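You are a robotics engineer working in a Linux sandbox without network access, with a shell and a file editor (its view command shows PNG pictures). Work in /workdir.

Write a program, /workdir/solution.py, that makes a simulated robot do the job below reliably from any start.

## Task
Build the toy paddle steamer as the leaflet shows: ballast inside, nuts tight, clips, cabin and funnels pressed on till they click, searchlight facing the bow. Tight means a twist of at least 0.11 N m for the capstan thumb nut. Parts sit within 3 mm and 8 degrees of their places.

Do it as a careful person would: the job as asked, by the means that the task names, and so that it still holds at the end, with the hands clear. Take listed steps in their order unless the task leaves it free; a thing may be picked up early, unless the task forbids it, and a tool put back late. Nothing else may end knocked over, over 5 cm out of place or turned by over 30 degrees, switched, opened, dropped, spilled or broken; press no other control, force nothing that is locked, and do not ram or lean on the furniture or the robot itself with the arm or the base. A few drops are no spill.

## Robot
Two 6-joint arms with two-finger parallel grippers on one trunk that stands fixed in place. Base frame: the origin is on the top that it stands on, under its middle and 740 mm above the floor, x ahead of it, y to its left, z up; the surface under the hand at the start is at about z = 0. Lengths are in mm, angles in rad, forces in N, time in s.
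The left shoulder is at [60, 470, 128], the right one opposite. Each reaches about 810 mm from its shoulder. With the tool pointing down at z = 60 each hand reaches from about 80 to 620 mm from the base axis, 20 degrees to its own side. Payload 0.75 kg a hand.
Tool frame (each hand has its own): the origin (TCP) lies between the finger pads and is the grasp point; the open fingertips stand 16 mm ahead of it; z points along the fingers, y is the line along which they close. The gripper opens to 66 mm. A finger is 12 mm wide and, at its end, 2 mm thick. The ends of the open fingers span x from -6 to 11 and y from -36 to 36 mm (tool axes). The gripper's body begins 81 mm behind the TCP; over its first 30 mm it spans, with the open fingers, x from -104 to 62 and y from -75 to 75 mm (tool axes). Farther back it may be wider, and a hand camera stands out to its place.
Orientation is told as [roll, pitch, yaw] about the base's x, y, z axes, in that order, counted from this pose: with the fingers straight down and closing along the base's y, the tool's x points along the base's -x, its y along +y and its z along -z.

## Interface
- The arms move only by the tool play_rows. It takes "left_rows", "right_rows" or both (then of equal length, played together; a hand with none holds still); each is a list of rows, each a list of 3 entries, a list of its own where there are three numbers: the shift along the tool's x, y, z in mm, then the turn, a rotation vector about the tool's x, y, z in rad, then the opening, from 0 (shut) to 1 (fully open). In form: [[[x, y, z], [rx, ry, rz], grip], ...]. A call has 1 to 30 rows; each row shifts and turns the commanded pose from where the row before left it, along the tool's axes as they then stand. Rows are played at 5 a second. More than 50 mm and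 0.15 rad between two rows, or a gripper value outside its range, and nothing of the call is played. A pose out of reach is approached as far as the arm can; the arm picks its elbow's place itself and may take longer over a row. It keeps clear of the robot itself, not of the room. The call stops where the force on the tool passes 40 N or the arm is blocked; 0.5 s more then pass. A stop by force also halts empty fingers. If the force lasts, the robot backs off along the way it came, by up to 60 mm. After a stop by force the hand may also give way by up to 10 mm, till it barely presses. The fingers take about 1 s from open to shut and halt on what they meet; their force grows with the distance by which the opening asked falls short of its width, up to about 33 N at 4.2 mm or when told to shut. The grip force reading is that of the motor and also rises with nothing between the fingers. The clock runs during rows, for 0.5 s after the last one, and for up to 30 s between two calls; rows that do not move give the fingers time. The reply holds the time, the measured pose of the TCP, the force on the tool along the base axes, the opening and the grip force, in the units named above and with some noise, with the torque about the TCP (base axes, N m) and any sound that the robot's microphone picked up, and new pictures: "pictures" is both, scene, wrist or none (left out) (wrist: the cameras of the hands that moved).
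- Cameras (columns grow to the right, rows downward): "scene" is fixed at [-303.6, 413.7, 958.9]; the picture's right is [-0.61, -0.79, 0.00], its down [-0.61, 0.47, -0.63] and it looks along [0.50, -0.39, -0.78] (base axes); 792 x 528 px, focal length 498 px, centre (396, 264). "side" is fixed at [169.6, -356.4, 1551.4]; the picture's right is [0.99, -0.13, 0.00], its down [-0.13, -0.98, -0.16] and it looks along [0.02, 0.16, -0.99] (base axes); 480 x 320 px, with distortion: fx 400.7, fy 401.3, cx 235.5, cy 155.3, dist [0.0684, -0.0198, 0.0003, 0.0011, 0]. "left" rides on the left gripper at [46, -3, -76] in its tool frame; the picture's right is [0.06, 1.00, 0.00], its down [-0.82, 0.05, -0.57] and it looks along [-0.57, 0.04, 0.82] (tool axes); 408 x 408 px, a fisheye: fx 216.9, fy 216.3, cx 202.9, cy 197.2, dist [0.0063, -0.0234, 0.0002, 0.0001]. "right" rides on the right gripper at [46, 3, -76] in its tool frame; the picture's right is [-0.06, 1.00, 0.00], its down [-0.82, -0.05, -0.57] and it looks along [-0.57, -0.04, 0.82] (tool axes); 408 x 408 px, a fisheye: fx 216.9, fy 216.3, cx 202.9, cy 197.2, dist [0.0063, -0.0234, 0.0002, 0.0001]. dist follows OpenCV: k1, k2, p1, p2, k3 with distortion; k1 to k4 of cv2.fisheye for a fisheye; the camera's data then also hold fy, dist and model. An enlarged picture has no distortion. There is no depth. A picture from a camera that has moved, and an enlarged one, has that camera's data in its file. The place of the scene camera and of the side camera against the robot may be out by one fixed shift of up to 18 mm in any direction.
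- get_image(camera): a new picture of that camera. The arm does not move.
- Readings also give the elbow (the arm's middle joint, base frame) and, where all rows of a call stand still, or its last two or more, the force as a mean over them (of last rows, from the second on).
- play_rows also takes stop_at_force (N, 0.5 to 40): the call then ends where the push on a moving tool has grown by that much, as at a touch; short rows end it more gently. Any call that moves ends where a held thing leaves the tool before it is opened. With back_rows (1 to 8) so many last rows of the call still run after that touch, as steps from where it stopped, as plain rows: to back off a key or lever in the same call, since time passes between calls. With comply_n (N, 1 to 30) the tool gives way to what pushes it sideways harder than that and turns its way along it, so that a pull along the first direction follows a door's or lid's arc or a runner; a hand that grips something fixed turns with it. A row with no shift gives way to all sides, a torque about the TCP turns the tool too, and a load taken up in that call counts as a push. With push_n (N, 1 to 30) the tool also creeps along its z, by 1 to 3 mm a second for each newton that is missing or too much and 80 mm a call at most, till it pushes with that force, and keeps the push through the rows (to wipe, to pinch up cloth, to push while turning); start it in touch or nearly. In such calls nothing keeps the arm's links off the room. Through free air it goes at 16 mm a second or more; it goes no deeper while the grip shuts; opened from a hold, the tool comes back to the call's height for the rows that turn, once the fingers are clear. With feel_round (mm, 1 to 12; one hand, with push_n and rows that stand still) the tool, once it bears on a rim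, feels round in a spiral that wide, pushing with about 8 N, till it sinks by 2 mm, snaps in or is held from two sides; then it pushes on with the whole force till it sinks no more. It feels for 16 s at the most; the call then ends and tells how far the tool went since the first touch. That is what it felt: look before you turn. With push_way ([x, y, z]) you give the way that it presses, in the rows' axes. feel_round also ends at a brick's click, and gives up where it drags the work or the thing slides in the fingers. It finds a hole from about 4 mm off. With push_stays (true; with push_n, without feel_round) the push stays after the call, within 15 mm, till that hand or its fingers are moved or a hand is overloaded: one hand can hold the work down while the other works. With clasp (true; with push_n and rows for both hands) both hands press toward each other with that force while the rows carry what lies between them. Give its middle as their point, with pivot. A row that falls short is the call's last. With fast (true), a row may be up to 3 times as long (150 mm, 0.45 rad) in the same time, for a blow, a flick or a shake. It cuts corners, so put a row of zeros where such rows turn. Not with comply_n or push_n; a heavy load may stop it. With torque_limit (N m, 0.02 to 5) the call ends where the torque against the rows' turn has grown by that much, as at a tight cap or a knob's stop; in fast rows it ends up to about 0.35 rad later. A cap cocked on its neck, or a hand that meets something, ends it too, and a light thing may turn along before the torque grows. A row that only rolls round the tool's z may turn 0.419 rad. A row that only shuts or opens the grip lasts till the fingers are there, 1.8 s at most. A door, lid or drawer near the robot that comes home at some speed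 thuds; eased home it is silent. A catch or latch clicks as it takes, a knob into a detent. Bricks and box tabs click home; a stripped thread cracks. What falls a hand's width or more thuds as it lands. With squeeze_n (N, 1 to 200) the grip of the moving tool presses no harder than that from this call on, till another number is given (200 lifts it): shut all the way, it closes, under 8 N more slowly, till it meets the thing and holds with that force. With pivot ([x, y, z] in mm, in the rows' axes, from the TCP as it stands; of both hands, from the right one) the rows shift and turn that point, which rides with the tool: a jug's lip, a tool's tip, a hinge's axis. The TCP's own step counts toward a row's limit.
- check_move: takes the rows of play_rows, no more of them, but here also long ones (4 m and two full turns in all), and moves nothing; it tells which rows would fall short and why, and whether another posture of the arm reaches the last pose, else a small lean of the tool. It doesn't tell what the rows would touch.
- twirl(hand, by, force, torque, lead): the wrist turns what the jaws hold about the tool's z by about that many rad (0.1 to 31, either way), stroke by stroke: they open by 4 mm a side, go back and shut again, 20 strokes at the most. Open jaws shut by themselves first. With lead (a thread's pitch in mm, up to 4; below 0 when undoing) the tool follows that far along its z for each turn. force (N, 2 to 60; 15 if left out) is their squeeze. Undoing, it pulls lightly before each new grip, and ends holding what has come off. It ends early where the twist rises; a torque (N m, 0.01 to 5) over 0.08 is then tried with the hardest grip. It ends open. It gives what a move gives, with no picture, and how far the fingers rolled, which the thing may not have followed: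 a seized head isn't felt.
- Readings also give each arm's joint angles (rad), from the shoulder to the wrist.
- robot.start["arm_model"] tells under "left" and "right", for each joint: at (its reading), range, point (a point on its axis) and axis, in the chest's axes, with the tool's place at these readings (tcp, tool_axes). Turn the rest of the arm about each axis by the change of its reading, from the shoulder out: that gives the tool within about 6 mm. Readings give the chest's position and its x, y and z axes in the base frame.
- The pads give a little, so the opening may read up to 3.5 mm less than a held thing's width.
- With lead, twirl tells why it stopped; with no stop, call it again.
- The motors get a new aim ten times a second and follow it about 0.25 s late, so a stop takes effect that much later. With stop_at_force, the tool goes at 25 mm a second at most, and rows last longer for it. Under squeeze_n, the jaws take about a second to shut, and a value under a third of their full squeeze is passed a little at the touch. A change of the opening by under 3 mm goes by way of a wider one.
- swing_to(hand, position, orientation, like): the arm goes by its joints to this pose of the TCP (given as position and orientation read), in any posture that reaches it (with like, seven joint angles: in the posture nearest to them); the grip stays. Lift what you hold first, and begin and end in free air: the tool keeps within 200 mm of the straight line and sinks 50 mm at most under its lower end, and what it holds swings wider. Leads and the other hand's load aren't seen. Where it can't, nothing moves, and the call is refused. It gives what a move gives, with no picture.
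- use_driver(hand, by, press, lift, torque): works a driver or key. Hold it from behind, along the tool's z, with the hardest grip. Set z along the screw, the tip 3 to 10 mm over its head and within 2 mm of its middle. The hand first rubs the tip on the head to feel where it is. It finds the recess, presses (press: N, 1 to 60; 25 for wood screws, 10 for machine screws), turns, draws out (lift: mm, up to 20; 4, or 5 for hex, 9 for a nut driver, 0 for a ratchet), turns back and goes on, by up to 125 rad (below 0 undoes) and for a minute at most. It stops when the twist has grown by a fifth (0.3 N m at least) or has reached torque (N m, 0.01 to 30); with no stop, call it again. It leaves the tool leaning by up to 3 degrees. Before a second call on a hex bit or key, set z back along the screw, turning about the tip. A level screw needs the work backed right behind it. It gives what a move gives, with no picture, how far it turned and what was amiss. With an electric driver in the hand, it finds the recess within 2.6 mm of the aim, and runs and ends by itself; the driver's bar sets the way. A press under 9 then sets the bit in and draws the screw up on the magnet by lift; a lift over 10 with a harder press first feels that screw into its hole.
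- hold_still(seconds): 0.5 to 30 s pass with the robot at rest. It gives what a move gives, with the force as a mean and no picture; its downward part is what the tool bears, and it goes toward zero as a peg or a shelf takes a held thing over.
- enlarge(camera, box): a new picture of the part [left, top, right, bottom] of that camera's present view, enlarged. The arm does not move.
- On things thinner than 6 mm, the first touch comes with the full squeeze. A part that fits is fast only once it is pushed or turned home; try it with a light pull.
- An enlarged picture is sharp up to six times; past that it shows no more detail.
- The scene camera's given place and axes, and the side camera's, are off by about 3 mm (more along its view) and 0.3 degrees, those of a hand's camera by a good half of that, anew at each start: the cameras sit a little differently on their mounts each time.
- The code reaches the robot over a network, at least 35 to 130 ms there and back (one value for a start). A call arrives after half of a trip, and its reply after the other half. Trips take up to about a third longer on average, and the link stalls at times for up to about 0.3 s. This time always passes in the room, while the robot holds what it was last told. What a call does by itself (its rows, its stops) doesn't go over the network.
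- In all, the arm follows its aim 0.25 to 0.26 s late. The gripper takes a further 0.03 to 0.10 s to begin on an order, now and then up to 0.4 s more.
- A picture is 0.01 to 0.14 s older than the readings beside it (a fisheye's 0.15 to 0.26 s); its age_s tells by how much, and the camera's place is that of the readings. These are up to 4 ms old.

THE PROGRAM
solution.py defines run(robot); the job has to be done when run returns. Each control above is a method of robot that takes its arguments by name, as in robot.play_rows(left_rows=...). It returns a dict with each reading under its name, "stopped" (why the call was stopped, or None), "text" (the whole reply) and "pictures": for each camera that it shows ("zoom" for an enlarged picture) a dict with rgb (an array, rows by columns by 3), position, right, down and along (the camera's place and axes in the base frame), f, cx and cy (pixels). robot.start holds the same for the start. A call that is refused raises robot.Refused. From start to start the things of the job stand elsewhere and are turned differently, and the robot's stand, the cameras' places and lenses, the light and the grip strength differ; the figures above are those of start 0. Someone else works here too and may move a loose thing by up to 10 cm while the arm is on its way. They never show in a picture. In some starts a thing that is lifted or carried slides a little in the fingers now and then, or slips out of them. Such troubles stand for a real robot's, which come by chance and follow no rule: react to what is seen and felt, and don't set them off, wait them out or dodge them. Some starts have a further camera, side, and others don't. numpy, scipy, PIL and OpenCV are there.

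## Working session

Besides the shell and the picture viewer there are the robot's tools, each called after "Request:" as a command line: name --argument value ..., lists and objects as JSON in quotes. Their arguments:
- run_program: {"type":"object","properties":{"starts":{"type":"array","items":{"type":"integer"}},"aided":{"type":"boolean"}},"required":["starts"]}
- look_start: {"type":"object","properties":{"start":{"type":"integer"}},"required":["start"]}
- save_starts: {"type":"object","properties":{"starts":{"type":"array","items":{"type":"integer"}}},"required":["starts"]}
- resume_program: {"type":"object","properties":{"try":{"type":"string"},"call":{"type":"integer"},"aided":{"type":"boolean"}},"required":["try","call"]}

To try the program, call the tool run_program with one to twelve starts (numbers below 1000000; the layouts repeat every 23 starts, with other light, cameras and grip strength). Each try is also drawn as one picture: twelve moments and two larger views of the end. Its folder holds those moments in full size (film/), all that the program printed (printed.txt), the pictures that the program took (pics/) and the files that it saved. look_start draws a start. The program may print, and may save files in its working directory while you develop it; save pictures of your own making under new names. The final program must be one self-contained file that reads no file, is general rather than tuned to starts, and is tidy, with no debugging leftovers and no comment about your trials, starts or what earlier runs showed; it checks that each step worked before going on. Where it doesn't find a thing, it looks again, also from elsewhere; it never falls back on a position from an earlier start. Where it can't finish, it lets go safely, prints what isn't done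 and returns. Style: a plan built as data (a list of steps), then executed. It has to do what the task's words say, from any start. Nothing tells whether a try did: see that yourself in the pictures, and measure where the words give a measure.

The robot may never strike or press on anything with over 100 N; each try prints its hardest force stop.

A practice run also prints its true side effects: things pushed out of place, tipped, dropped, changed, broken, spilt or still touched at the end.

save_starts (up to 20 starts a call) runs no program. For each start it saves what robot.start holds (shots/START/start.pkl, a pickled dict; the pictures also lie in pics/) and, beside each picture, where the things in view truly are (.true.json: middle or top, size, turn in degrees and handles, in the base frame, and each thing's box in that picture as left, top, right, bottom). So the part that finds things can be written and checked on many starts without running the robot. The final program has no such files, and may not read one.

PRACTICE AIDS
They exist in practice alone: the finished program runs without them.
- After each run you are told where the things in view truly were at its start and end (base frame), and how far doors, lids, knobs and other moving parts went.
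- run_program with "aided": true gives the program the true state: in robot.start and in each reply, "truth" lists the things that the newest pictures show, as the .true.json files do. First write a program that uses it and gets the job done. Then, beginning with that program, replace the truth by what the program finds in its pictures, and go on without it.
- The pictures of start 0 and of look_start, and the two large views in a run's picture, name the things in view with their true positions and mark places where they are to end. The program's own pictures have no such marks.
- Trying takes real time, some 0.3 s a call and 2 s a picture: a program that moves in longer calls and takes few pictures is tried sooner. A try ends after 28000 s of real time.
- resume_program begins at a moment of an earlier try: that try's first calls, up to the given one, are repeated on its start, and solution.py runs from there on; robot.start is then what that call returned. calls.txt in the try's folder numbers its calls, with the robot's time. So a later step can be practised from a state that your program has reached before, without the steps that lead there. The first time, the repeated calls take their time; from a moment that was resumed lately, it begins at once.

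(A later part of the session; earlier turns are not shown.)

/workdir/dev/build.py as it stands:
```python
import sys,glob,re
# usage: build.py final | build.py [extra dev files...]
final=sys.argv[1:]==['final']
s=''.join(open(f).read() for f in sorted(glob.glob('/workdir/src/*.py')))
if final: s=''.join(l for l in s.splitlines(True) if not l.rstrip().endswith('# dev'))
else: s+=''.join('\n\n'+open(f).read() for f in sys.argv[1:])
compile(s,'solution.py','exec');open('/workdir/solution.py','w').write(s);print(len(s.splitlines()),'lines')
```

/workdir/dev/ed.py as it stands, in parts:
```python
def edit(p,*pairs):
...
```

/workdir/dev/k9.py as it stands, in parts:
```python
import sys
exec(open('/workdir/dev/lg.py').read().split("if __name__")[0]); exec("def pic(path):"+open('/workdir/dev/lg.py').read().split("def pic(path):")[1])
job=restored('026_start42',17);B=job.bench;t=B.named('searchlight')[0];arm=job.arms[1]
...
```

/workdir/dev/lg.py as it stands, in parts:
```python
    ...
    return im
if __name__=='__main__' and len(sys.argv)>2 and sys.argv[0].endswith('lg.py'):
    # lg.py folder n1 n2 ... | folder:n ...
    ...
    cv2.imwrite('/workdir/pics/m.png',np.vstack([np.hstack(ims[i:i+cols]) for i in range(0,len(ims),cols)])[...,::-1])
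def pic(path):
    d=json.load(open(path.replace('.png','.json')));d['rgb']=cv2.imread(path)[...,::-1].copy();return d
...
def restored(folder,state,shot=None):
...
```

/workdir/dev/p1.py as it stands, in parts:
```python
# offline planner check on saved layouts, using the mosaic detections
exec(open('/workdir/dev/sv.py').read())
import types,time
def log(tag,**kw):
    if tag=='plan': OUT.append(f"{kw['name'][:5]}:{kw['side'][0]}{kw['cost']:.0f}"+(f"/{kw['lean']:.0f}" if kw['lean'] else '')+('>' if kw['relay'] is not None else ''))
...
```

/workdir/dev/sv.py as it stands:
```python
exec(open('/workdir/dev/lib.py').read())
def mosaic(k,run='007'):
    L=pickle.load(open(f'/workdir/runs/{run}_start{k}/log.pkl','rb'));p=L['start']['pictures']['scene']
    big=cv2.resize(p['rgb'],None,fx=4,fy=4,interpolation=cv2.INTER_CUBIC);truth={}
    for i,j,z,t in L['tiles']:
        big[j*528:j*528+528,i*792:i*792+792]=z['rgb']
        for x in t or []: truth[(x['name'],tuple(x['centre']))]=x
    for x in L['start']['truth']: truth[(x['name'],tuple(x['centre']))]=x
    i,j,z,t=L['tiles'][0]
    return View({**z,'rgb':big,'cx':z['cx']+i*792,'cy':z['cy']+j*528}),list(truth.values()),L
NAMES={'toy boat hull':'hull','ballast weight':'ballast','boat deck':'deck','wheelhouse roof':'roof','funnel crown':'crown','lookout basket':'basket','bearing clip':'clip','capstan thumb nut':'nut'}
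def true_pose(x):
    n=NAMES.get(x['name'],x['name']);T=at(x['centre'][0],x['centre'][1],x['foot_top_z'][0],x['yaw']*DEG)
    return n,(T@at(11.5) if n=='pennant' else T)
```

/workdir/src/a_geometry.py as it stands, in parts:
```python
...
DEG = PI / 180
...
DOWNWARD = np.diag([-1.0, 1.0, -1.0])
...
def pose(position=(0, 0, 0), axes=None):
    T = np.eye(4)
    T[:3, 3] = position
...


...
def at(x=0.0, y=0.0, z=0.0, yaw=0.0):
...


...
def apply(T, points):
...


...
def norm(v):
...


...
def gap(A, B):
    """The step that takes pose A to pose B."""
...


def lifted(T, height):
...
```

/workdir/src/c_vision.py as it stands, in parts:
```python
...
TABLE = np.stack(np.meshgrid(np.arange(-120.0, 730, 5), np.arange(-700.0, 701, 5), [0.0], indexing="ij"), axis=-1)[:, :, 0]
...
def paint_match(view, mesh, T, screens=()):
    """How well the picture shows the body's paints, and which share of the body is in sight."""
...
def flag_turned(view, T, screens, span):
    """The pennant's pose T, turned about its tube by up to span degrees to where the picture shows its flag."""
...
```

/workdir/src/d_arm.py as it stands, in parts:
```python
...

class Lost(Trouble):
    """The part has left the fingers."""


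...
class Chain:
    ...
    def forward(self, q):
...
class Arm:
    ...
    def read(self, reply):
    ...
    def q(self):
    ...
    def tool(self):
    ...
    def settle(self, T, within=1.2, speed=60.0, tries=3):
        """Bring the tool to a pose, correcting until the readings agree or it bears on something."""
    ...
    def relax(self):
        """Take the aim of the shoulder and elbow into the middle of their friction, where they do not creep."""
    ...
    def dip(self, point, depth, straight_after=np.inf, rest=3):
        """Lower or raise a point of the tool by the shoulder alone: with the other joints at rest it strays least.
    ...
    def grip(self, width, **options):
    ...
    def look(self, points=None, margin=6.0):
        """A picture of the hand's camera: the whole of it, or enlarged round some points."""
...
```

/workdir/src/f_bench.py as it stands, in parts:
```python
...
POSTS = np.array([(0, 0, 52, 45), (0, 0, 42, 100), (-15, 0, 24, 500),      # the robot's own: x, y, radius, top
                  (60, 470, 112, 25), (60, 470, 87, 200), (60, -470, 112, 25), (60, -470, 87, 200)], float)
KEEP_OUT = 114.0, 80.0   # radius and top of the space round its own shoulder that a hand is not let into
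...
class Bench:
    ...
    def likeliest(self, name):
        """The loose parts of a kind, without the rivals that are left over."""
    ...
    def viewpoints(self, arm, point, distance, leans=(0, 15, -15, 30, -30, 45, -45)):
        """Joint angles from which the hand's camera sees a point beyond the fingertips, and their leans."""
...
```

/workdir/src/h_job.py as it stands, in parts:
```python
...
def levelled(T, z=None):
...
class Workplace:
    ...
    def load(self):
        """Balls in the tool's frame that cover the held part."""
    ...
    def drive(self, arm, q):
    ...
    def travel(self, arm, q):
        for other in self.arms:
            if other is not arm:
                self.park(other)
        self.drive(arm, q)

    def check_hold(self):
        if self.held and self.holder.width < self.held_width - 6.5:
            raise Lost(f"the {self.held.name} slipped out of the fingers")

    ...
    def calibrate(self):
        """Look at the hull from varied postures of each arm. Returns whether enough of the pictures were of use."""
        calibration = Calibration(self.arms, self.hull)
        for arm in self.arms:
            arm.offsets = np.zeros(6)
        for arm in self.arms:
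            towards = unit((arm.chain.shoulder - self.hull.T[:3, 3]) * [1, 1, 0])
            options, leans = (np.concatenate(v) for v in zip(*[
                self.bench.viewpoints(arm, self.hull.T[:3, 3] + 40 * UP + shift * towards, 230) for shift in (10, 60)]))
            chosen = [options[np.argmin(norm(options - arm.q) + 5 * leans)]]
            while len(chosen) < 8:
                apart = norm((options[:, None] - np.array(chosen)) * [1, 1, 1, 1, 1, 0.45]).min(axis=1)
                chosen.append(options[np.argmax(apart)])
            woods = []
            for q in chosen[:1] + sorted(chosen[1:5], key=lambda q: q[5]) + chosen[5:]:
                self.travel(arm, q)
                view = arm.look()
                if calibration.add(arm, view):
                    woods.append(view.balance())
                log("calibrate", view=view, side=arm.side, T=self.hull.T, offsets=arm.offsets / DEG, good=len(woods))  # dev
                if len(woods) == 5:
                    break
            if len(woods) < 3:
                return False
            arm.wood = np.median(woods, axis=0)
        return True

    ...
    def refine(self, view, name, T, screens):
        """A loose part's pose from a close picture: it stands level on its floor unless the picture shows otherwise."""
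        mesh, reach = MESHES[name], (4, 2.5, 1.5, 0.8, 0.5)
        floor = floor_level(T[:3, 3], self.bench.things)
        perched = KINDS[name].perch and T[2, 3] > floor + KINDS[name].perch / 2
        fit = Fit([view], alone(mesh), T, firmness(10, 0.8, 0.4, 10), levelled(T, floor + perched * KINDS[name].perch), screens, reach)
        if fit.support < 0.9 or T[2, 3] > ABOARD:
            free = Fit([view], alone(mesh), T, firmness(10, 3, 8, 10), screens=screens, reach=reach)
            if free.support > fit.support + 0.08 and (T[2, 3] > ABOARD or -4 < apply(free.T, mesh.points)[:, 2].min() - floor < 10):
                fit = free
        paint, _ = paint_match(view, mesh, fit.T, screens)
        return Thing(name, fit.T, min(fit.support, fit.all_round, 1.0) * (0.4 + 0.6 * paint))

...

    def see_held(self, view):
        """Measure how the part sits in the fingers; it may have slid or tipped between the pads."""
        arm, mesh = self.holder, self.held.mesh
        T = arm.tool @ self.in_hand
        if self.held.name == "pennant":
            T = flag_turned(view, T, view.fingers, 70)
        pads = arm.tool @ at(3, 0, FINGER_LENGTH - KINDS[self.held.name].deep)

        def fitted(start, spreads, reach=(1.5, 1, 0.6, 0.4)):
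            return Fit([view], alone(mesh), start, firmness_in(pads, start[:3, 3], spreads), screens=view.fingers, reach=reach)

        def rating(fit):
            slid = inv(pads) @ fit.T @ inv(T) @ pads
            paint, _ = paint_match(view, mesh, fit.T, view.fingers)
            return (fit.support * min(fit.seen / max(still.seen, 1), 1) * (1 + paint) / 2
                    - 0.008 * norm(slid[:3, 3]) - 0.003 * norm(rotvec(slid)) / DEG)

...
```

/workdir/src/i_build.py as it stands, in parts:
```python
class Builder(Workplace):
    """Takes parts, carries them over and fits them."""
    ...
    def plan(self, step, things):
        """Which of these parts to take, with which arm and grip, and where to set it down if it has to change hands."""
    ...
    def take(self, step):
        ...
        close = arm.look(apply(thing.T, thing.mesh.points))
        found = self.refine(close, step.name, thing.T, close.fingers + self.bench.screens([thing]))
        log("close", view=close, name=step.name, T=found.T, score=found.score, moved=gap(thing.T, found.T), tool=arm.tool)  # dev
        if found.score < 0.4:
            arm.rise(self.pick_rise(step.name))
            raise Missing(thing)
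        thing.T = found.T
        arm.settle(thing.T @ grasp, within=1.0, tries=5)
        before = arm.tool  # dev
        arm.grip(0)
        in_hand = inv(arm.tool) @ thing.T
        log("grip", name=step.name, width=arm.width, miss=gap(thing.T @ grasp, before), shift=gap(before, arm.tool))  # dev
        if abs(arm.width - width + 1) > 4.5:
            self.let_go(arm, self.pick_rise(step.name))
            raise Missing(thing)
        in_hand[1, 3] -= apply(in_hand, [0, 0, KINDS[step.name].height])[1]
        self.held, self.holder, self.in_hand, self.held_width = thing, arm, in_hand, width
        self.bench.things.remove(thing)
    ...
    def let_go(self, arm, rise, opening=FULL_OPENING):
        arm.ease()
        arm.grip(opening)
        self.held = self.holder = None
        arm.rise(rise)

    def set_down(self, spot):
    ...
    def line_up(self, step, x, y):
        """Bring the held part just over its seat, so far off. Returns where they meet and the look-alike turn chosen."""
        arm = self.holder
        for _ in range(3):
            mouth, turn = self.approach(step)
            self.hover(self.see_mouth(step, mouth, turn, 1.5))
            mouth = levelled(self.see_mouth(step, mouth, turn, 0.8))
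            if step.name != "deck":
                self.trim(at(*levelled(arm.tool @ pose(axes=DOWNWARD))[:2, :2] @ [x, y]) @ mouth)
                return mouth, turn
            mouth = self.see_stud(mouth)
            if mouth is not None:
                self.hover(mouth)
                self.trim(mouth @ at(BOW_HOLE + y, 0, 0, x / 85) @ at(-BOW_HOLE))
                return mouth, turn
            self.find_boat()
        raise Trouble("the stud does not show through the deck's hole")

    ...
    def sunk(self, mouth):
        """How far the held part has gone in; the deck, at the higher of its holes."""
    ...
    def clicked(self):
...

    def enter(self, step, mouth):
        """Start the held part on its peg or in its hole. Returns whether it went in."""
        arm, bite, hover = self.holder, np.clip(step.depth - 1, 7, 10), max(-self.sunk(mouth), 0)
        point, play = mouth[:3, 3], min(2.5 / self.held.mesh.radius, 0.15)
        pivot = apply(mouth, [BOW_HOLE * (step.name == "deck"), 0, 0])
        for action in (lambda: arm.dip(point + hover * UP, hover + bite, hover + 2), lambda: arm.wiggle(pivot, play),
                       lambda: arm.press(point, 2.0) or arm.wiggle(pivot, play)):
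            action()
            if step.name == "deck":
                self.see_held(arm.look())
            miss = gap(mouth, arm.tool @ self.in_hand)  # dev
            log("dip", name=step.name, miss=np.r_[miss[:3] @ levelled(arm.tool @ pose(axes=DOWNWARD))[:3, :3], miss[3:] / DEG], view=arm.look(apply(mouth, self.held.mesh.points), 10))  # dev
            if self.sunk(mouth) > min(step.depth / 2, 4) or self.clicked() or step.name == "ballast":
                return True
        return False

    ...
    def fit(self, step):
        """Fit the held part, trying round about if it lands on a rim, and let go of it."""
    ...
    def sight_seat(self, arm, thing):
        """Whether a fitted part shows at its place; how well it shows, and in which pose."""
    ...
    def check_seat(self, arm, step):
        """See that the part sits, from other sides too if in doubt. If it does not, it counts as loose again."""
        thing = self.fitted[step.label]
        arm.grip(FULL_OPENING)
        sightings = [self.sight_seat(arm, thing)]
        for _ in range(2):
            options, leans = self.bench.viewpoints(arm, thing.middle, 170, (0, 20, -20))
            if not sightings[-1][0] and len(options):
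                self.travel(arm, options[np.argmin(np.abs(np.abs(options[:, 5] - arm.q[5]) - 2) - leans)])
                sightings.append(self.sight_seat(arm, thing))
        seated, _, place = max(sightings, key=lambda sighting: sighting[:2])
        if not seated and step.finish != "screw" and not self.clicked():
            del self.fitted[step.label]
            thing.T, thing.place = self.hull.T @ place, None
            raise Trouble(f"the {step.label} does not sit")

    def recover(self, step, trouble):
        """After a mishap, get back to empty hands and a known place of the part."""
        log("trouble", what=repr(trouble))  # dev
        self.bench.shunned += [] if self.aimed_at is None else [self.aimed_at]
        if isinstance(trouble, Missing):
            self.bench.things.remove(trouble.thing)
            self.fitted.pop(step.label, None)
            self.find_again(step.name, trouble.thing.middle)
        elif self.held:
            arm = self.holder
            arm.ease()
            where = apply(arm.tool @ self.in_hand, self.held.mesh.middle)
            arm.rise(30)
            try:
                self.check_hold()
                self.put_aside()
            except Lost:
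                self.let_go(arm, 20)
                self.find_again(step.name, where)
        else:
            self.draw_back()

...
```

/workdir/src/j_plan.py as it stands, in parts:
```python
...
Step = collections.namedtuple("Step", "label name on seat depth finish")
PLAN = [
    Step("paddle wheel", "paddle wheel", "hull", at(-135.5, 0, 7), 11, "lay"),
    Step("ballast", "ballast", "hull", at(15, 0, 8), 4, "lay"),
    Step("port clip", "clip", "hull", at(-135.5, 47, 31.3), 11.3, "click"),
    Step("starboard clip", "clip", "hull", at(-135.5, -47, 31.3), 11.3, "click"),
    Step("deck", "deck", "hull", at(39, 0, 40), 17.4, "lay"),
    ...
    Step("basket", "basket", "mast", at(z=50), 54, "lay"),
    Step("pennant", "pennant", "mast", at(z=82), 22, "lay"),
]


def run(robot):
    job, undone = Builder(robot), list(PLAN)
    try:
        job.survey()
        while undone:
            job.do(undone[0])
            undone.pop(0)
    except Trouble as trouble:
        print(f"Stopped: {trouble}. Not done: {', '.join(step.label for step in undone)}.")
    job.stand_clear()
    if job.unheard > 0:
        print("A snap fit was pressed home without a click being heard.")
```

```bash
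cd /workdir; python3 - <<'E'
import sys;sys.path.insert(0,'/workdir/dev')
from ed import edit
edit('src/f_bench.py',
('(60, 470, 112, 25), (60, 470, 87, 200), (60, -470, 112, 25), (60, -470, 87, 200)','(60, 470, 112, 25), (60, 470, 64, 200), (60, -470, 112, 25), (60, -470, 64, 200)'))
edit('src/d_arm.py',
('''class Lost(Trouble):''','''class Balked(Trouble):
    """The hand does not get to where it is sent."""


class Lost(Trouble):'''))
edit('src/h_job.py',
('''        self.drive(arm, q)

    def check_hold''','''        self.drive(arm, q)
        if norm(gap(arm.tool, arm.chain.forward(q))[:3]) > 10:
            self.drive(arm, q)

    def check_hold'''),
('''    def see_held(self, view):
        """Measure how the part sits in the fingers; it may have slid or tipped between the pads."""
        arm, mesh = self.holder, self.held.mesh
''','''    def see_held(self, view, screens=()):
        """Measure how the part sits in the fingers; it may have slid or tipped between the pads."""
        arm, mesh, screens = self.holder, self.held.mesh, view.fingers + list(screens)
'''),
('T = flag_turned(view, T, view.fingers, 70)','T = flag_turned(view, T, screens, 70)'),
('spreads), screens=view.fingers, reach=reach)','spreads), screens=screens, reach=reach)'),
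('paint, _ = paint_match(view, mesh, fit.T, view.fingers)','paint, _ = paint_match(view, mesh, fit.T, screens)'))
edit('src/i_build.py',
('''        before = arm.tool  # dev
''','''        if norm(gap(arm.tool, thing.T @ grasp)[:3]) > 4.5:
            raise Balked(f"the hand does not get to the {step.name}")
        before = arm.tool  # dev
'''),
('''        arm = self.holder
        arm.relax()
''','''        arm = self.holder
        if self.sunk(mouth) < -8:
            arm.dip((arm.tool @ self.in_hand)[:3, 3], -self.sunk(mouth) - 5)
        arm.relax()
'''),
('''    def enter(self, step, mouth):''','''    def pushed_back(self, mouth):
        """Look how far the held part has been pushed up or aside between the pads, in mm."""
        arm, before = self.holder, self.in_hand
        if self.held.name == "deck":
            self.see_held(arm.look())
            return 0.0
        self.see_held(arm.look(apply(arm.tool @ before, self.held.mesh.points), 10), self.bench.screens())
        slid = gap(arm.tool @ before, arm.tool @ self.in_hand)[:3]
        if slid[2] < -1.5:   # nothing pulls it down: the picture misleads
            self.in_hand = before
            return 0.0
        return norm(slid)

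    def enter(self, step, mouth):'''),
(('''            if step.name == "deck":
                self.see_held(arm.look())
            miss = gap(mouth''','''        return False

    def ease_in'''),'''            if self.clicked() or step.name == "ballast":
                return True
            slid = self.pushed_back()
            miss = gap(mouth, arm.tool @ self.in_hand)  # dev
            log("dip", name=step.name, miss=np.r_[miss[:3] @ levelled(arm.tool @ pose(axes=DOWNWARD))[:3, :3], miss[3:] / DEG], slid=slid)  # dev
            if (arm.tool @ self.in_hand)[2, 2] < np.cos(12 * DEG):
                break
            if self.sunk(mouth) > min(step.depth / 2, 4):
                return True
            if slid > 3:
                break
        return False

    def ease_in'''),
('def pushed_back(self, mouth):','def pushed_back(self):'),
('''        arm.grip(opening)
        arm.settle(lifted(thing.T @ tools[best], 4), within=1.0)
''','''        arm.grip(opening)
        for height, within in (40, 2.0), (20, 1.5), (4, 1.0):
            arm.settle(lifted(thing.T @ tools[best], height), within)
'''),
('''        self.bench.shunned += [] if self.aimed_at is None else [self.aimed_at]
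''','''        if self.aimed_at is not None:
            self.bench.shunned += [self.aimed_at] * (4 if isinstance(trouble, Balked) else 1)
'''))
E
cat dev/ed.py; sed -n '/def enter/,/def ease_in/p' src/i_build.py; cat dev/run11.py; cat dev/p1.py
```

```text
def edit(p,*pairs):
    p='/workdir/'+p;s=open(p).read()
    for a,b in pairs:
        if isinstance(a,tuple):
            i=s.index(a[0]);j=s.index(a[1],i) if a[1] else len(s);s=s[:i]+b+s[j:]
        else:
            assert s.count(a)==1,(p,a,s.count(a));s=s.replace(a,b)
    open(p,'w').write(s)
    def enter(self, step, mouth):
        """Start the held part on its peg or in its hole. Returns whether it went in."""
        arm, bite, hover = self.holder, np.clip(step.depth - 1, 7, 10), max(-self.sunk(mouth), 0)
        point, play = mouth[:3, 3], min(2.5 / self.held.mesh.radius, 0.15)
        pivot = apply(mouth, [BOW_HOLE * (step.name == "deck"), 0, 0])
        for action in (lambda: arm.dip(point + hover * UP, hover + bite, hover + 2), lambda: arm.wiggle(pivot, play),
                       lambda: arm.press(point, 2.0) or arm.wiggle(pivot, play)):
            action()
            if self.clicked() or step.name == "ballast":
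                return True
            slid = self.pushed_back()
            miss = gap(mouth, arm.tool @ self.in_hand)  # dev
            log("dip", name=step.name, miss=np.r_[miss[:3] @ levelled(arm.tool @ pose(axes=DOWNWARD))[:3, :3], miss[3:] / DEG], slid=slid)  # dev
            if (arm.tool @ self.in_hand)[2, 2] < np.cos(12 * DEG):
                break
            if self.sunk(mouth) > min(step.depth / 2, 4):
                return True
            if slid > 3:
                break
        return False

    def ease_in        return False
@guarded
def run(robot):
    pickle.dump(dict(robot.start),open('start.pkl','wb'));job=Builder(Counted(robot))
    job.survey()
    say([(t.name,t.T[:2,3].round().tolist(),round(t.score,2)) for t in job.bench.things],job.bench.wanted())
    for k,step in enumerate(PLAN):
        save_state(job,k);job.do(step)
    save_state(job,k+1);job.stand_clear();print('done; unheard',job.unheard,'snaps',job.robot.snaps,'pops',job.robot.pops)
# offline planner check on saved layouts, using the mosaic detections
exec(open('/workdir/dev/sv.py').read())
import types,time
def log(tag,**kw):
    if tag=='plan': OUT.append(f"{kw['name'][:5]}:{kw['side'][0]}{kw['cost']:.0f}"+(f"/{kw['lean']:.0f}" if kw['lean'] else '')+('>' if kw['relay'] is not None else ''))
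for k in map(int,sys.argv[1:]):
    OUT=[];S=pickle.load(open(f'shots/{k}/start.pkl','rb'));job=Builder(types.SimpleNamespace(start=S));B=job.bench;seen={}
    for f in glob.glob(f'shots/{k}/pics/*.true.json'):
        for x in json.load(open(f))['things']: seen[(x['name'],tuple(x['centre']))]=x
    B.things=[Thing(*true_pose(x)) for x in seen.values()];job.hull=B.named('hull')[0];job.hull.place=at();job.fitted['hull']=job.hull
    sc=View(S['pictures']['scene']);sc.balance()
    for name,m in (("leaflet",(600,0)),("hull tray",(330,330)),("fittings tray",(330,-370))): B.things+=hunt(sc,name,B.things,region=(np.array(m),200))[:1]
    for t in B.things: t.score=1
    tr=B.named('fittings tray')[0];B.walls=tr.T[:2,3]+ALCOVE;B.things+=[Thing('funnel',tr.T@at(35,y,4)) for y in(96,32)];B.bare[:]=True
    rng=np.random.default_rng(k)
    for name in PARTS:
        while len(B.named(name))<KINDS[name].count:
            p=np.array([rng.uniform(50,560),rng.uniform(-600,600),0])
            if B.side_room(p[None],None)[0]>MESHES[name].radius+15 and (name!='cabin' or p[1]<0): B.things.append(Thing(name,at(p[0],p[1],floor_level(p,B.things),rng.uniform(-3,3))))
    t0=time.time()
    for step in PLAN:
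        for _ in range(3):
            try: thing,arm,g,w,relay=job.plan(step,[t for t in B.loose() if t.name==step.name])
            except Trouble as e: OUT.append('FAIL');thing=[t for t in B.loose() if t.name==step.name][0];break
            if relay is None: break
            thing.T=relay
        thing.place=job.fitted[step.on].place@step.seat;thing.T=job.hull.T@thing.place;job.fitted[step.label]=thing
    print(k,job.hull.T[:2,3],round(yaw_of(job.hull.T)/DEG),f'{time.time()-t0:.0f}s',' '.join(OUT))
```

```bash
cd /workdir; python3 - <<'E'
import sys;sys.path.insert(0,'/workdir/dev')
from ed import edit
edit('src/i_build.py',
('''    def ease_in        return False

    def ease_in''','''    def ease_in'''),
('''        sightings = [self.sight_seat(arm, thing)]
        for _ in range(2):
            options, leans = self.bench.viewpoints(arm, thing.middle, 170, (0, 20, -20))
            if not sightings[-1][0] and len(options):
                self.travel(arm, options[np.argmin(np.abs(np.abs(options[:, 5] - arm.q[5]) - 2) - leans)])
                sightings.append(self.sight_seat(arm, thing))
''','''        sightings = [self.sight_seat(arm, thing) if norm(arm.tool[:2, 3] - thing.T[:2, 3]) < 100 else (False, 0.0, thing.place)]
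        for _ in range(2):
            options, leans = self.bench.viewpoints(arm, thing.middle, 170, (0, 20, -20))
            if not sightings[-1][0] and len(options):
                self.travel(arm, options[np.argmin(np.abs(np.abs(options[:, 5] - arm.q[5]) - 2) - leans)])
                sightings.append(self.sight_seat(arm, thing))
'''))
edit('src/j_plan.py',
('''    Step("pennant", "pennant", "mast", at(z=82), 22, "lay"),
]
''','''    Step("pennant", "pennant", "mast", at(z=82), 22, "lay"),
]
LAST_LOOK = [step for step in PLAN if step.name == "searchlight"]   # it turns freely, so it is checked once more
'''),
('Builder(robot), list(PLAN)','Builder(robot), PLAN + LAST_LOOK'),
("', '.join(step.label for step in undone)","', '.join(dict.fromkeys(step.label for step in undone))"))
s=open('/workdir/dev/run11.py').read().replace('enumerate(PLAN)','enumerate(PLAN+LAST_LOOK)');open('/workdir/dev/run11.py','w').write(s)
E
(python3 dev/p1.py 0 1 2 3 4 5 6 7 8 9 > /tmp/pa.txt 2>&1 & python3 dev/p1.py 10 11 12 13 14 15 16 17 18 19 > /tmp/pb.txt 2>&1; wait); cat /tmp/pa.txt /tmp/pb.txt | cut -c1-330
```

```text
0 [275. -75.] -90 12s paddl:l3/10 balla:l1/-10 clip:l0 clip:l17/10 deck:l9/20 life :r0 life :r1 nut:l0 nut:l9/10> nut:r0 cabin:r0 funne:r0 funne:r0 wheel:r0 crown:r0 crown:r0 roof:r1/-10 mast:r0 searc:r0 baske:r0 penna:r0
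1 [318.  21.] -89 11s paddl:l0 balla:l0 clip:l0 clip:l1/-10 deck:l0 life :r3/20 life :r2/10 nut:r8> nut:l0 nut:r0 cabin:r0 funne:r0 funne:r0 wheel:r1/-10 crown:r1/-10 crown:l1/-10 roof:r27/-40> roof:l0 mast:r0 searc:r3/20 baske:r0 penna:r0
2 [342.  37.] -85 10s paddl:l0 balla:l0 clip:l0 clip:l1/10 deck:l0 life :r6/30 life :r3/20 nut:l0 nut:r0 cabin:r1/-10 funne:r1/-10 funne:r1/-10 wheel:r3/-20 crown:r1/-10 crown:r29/30 roof:r3/20 mast:r0 searc:r3/20 baske:r1/-10 penna:r0
3 [340.  12.] -90 11s paddl:l0 balla:l0 clip:l0 clip:l1/10 deck:l3 life :r3/20 life :r3/20 nut:l0 nut:l9/-10> nut:r0 cabin:r0 funne:r0 funne:r0 wheel:r1/10 crown:r1/-10 crown:r0 roof:r2/-20 mast:r0 searc:r3/20 baske:r0 penna:r17
4 [269. -32.] -89 11s paddl:l0 balla:l2 clip:l0 clip:r7/-30 deck:l3/10 life :r1/-10 life :r0 nut:l0 nut:l8> nut:r0 cabin:r0 funne:r0 funne:r0 wheel:r0 crown:r2/20 crown:r18 roof:r1/10 mast:r0 searc:r0 baske:r0 penna:r0
5 [325. -25.] -90 8s paddl:l0 balla:l1/-10 clip:l0 clip:l0 deck:l4/10 life :r2/10 life :r1/-10 nut:l0 nut:r0 cabin:r0 funne:r0 funne:r0 wheel:r0 crown:r1/-10 crown:r1/-10 roof:r1/-10 mast:r0 searc:r1 baske:r5/-30 penna:r0
6 [325.  25.] -90 5s paddl:l0 balla:l0 clip:l0 clip:l2/20 deck:l0 life :r4/20 life :r3/20 nut:r8> nut:l0 nut:r0 cabin:l0 funne:r0 funne:r0 wheel:r1/10 crown:r1/-10 crown:r1/-10 roof:r20/10 mast:r0 searc:r3/20 baske:r2/-20 penna:r7
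7 [255. -77.] 80 7s paddl:l10/10> paddl:r0 balla:l1 clip:r4/20 clip:r8/40 deck:l37/-20 life :r0 life :r0 nut:r0 nut:r0 cabin:r0 funne:r0 funne:r0 wheel:r3/20 crown:r0 crown:r0 roof:r0 mast:r1/10 searc:r27/-30 baske:r2/-20 penna:r9/10> penna:l0
8 [ 318. -130.] -156 6s paddl:r0 balla:r6/-30 clip:l9/10> clip:r0 clip:l5/-30 deck:l39/20> deck:r0 life :r0 life :r0 nut:r0 nut:l8> nut:r0 cabin:r0 funne:r0 funne:r0 wheel:r0 crown:r0 crown:r1/-10 roof:r0 mast:r0 searc:r2/20 baske:r0 penna:r6/-30
9 [325.  75.] -90 5s paddl:l0 balla:l1/-10 clip:l0 clip:l0 deck:l0 life :l6/30 life :r5/30 nut:l0 nut:l1 cabin:r2/10 funne:r2/10 funne:r1/10 wheel:r7/20 crown:l1/10 crown:r3/10 roof:r5/20 mast:r0 searc:l1/-10 baske:r0 penna:r2
10 [311. -31.] 84 14s paddl:l8/40 balla:r3/-20 clip:r5/30 clip:l8> clip:r0 deck:l26 life :r0 life :r0 nut:l8> nut:r0 nut:l2 cabin:r0 funne:r1/-10 funne:r1/-10 wheel:r5/-30 crown:r1/-10 crown:r2/10 roof:r28/30 mast:r13/50 searc:r0 baske:r10> baske:l0 penna:r10/-10> penna:l0
11 [317. -86.] -92 7s paddl:l9/40 balla:r1 clip:l0 clip:r5/-30 deck:l13/30 life :r0 life :r0 nut:l0 nut:l9/10> nut:r0 cabin:r0 funne:r0 funne:r0 wheel:r0 crown:r0 crown:r0 roof:r0 mast:r0 searc:r186/-30 FAIL baske:r1 penna:r2/-20
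12 [316.  88.] -91 8s paddl:l0 balla:l0 clip:l0 clip:l1/10 deck:l0 life :l6/30 life :r6/30 nut:l0 nut:r0 cabin:r2/20 funne:r2/-20 funne:r1/10 wheel:r12/20> wheel:l0 crown:l0 crown:l1/10 roof:r11> roof:l0 mast:r0 searc:r23/-10> searc:l0 baske:r0 penna:r4
13 [334.  94.] 1 11s paddl:l0 balla:l0 clip:l14/10 clip:l22/20> clip:l0 deck:l0 life :r3/20 life :r1/10 nut:l0 nut:l0 cabin:r10/20> cabin:l0 funne:r8/-40 funne:r5/-30 wheel:r3/20 crown:r8> crown:l0 crown:r10> crown:l0 roof:r8> roof:l0 mast:r13/50 searc:r5/-30 baske:l2/-20 penna:l5/-20
14 [317. -65.] -87 6s paddl:l1/10 balla:r3/-20 clip:l0 clip:l9/20 deck:l8/20 life :r1 life :r0 nut:r0 nut:r0 cabin:r0 funne:r0 funne:r0 wheel:r19/20 crown:r0 crown:r0 roof:r1/10 mast:r0 searc:r0 baske:r0 penna:r0
15 [327.  86.] -89 9s paddl:l0 balla:l0 clip:l0 clip:l0 deck:l24/30 life :l6/30 life :r6/30 nut:l0 nut:l0 cabin:r2/20 funne:r2/-20 funne:r1/10 wheel:r8> wheel:l0 crown:r2/-20 crown:r4/20 roof:r10/-20> roof:l0 mast:r0 searc:r5/-30 baske:r1/-10 penna:r21/-50
16 [285.  56.] -90 8s paddl:l0 balla:l0 clip:l0 clip:l0 deck:l21 life :l5/30 life :r3/20 nut:l0 nut:r0 cabin:r9/10> cabin:l0 funne:r1/-10 funne:r0 wheel:l0 crown:r1/-10 crown:r18/-40 roof:r2/-20 mast:r0 searc:r3/20 baske:r19/-40 penna:r0
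17 [277.  36.] -94 8s paddl:l0 balla:l0 clip:l0 clip:l0 deck:l1 life :r3/20 life :r3/-20 nut:l0 nut:r0 cabin:l0 funne:r0 funne:r0 wheel:r1/-10 crown:r0 crown:r1/10 roof:r1/-10 mast:r0 searc:r1/10 baske:r0 penna:r0
18 [350.  21.] -87 10s paddl:l1/10 balla:l0 clip:l0 clip:l0 deck:l2 life :r5/30 life :r3/20 nut:l0 nut:l8> nut:r0 cabin:r1/10 funne:r1/-10 funne:r0 wheel:r2/10 crown:r1/-10 crown:r1/-10 roof:r2/-20 mast:r0 searc:r3/20 baske:r0 penna:r1/-10
19 [328. -81.] -81 19s paddl:l0 balla:r0 clip:l0 clip:l1/10 deck:l24> deck:r0 life :r0 life :r0 nut:r0 nut:l8> nut:r0 cabin:r0 funne:r0 funne:r0 wheel:r0 crown:r0 crown:r2/-20 roof:r1/-10 mast:r0 searc:r3 baske:r0 penna:r22/10> penna:r0
```

```bash
cd /workdir; grep -h "plan name=searchl" runs/0*_start11/log.txt runs/0*_start34/log.txt | cut -c1-160; python3 - <<'E'
import json,glob
for k in (11,):
    s={}
    for f in glob.glob(f'shots/{k}/pics/*.true.json'):
        for x in json.load(open(f))['things']: s[x['name']]=x['centre']
    print({a:b for a,b in s.items() if 'search' in a})
E
ls runs | grep -E "start(11|34)$"; python3 - <<'E'
import glob,subprocess
# last whole run per layout
import re,os
last={}
for f in sorted(glob.glob('/workdir/runs/02[2-6]_start*')):
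    if os.path.exists(f+'/state19.pkl') or os.path.exists(f+'/state17.pkl'): last[int(f.split('start')[1])%23]=os.path.basename(f)
print(last)
E
```

```text
#433 t1554 c1045 plan name=searchlight cost=13.11 lean=30.0 yaw=0.0 side=right at=[588.94,-332.88,-0.79] relay=[470.0,-220.0,0.0]
#439 t1586 c1062 plan name=searchlight cost=0.04 lean=0.0 yaw=180.0 side=right at=[469.35,-220.72,0.0] relay=None
#422 t1741 c1127 plan name=searchlight cost=7.71 lean=-30.0 yaw=270.0 side=right at=[585.66,-330.68,-0.88] relay=None
{'searchlight': [587.0, -328.0, 16.0]}
023_start11
025_start34
{10: '025_start33', 8: '024_start31', 11: '025_start34', 14: '025_start37', 15: '025_start38', 16: '026_start62', 17: '026_start40', 18: '026_start41', 9: '025_start32', 19: '026_start42', 1: '026_start47', 2: '026_start48', 3: '026_start49', 5: '024_start28', 0: '024_start46', 4: '026_start50', 6: '025_start29', 7: '025_start30', 12: '025_start35', 20: '026_start20', 22: '026_start22', 13: '026_start59'}
```

```bash
cd /workdir; cat > dev/k11.py <<'E'
import sys,os
exec(open('/workdir/dev/lg.py').read().split("if __name__")[0]); exec("def pic(path):"+open('/workdir/dev/lg.py').read().split("def pic(path):")[1])
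def log(tag,**kw):
    if tag=='plan' and (kw['cost']>9): OUT.append(f"{kw['name'][:5]}:{kw['side'][0]}{kw['cost']:.0f}"+(f"/{kw['lean']:.0f}" if kw['lean'] else '')+('>' if kw['relay'] is not None else '')+f"@{kw['at'][0]:.0f},{kw['at'][1]:.0f}")
for f in sys.argv[1:]:
    OUT=[]
    for k,step in enumerate(PLAN):
        if not os.path.exists(f'/workdir/runs/{f}/state{k}.pkl'): continue
        job=restored(f,k);B=job.bench;n=len(TABLE)-len(B.bare);B.bare=np.pad(B.bare,((n,0),(0,0)));B.clutter=np.pad(B.clutter,((n,0),(0,0)),"edge")
        try: job.plan(step,job.bench.likeliest(step.name))
        except Exception as e: OUT.append('FAIL '+step.name+repr(e)[:30])
    print(f,*OUT,flush=True)
E
(python3 dev/k11.py 025_start33 024_start31 025_start34 025_start37 025_start38 026_start62 026_start40 026_start41 025_start32 026_start42 026_start47 > /tmp/pa.txt 2>&1 & python3 dev/k11.py 026_start48 026_start49 024_start28 024_start46 026_start50 025_start29 025_start30 025_start35 026_start20 026_start22 026_start59 > /tmp/pb.txt 2>&1; wait); cat /tmp/pa.txt /tmp/pb.txt | cut -c1-330
```

```text
025_start33 penna:r20>@337,-452
024_start31 balla:l9>@382,60 deck:l14>@437,264 FAIL nutValueError('min() iterable arg
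025_start34 deck:l14/30@439,263 FAIL nutValueError('min() iterable arg FAIL mastValueError('min() iterable arg
025_start37 clip:l16@211,224
025_start38 balla:l24/10@348,357 FAIL pennantValueError('min() iterable arg
026_start62 cabin:r44/-10@420,-200 searc:r23/10>@244,-386
026_start40 nut:l13/30>@615,294
026_start41
025_start32 wheel:r11/40@599,-347 roof:r28/20@242,-304
026_start42 deck:l10/20@432,266
026_start47 clip:l10/-40@578,309 FAIL clipValueError('min() iterable arg
026_start48 FAIL life ringValueError('min() iterable arg
026_start49 roof:r24/-40>@663,-301
024_start28
024_start46 FAIL mastValueError('min() iterable arg
026_start50 nut:l10/20>@21,309
025_start29
025_start30 paddl:l9/10>@291,336 nut:l14/30>@108,326
025_start35 balla:l31/10@165,62 wheel:r23/40>@670,-284 roof:r10>@433,-310 searc:r12/30@314,-387
026_start20 FAIL clipValueError('min() iterable arg searc:r30/30>@173,-379
026_start22 FAIL clipValueError('min() iterable arg nut:l10/20>@575,253 FAIL nutValueError('min() iterable arg FAIL mastValueError('min() iterable arg searc:r10/20>@89,-348
026_start59 clip:l23/20>@616,335 cabin:r10/10>@475,-43
```

```bash
cd /workdir; python3 dev/build.py dev/logs.py dev/run11.py; tar czf bak/src_028.tgz src dev; python3 -c "import ast;ast.parse(open('solution.py').read())"
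```

```text
2588 lines
```

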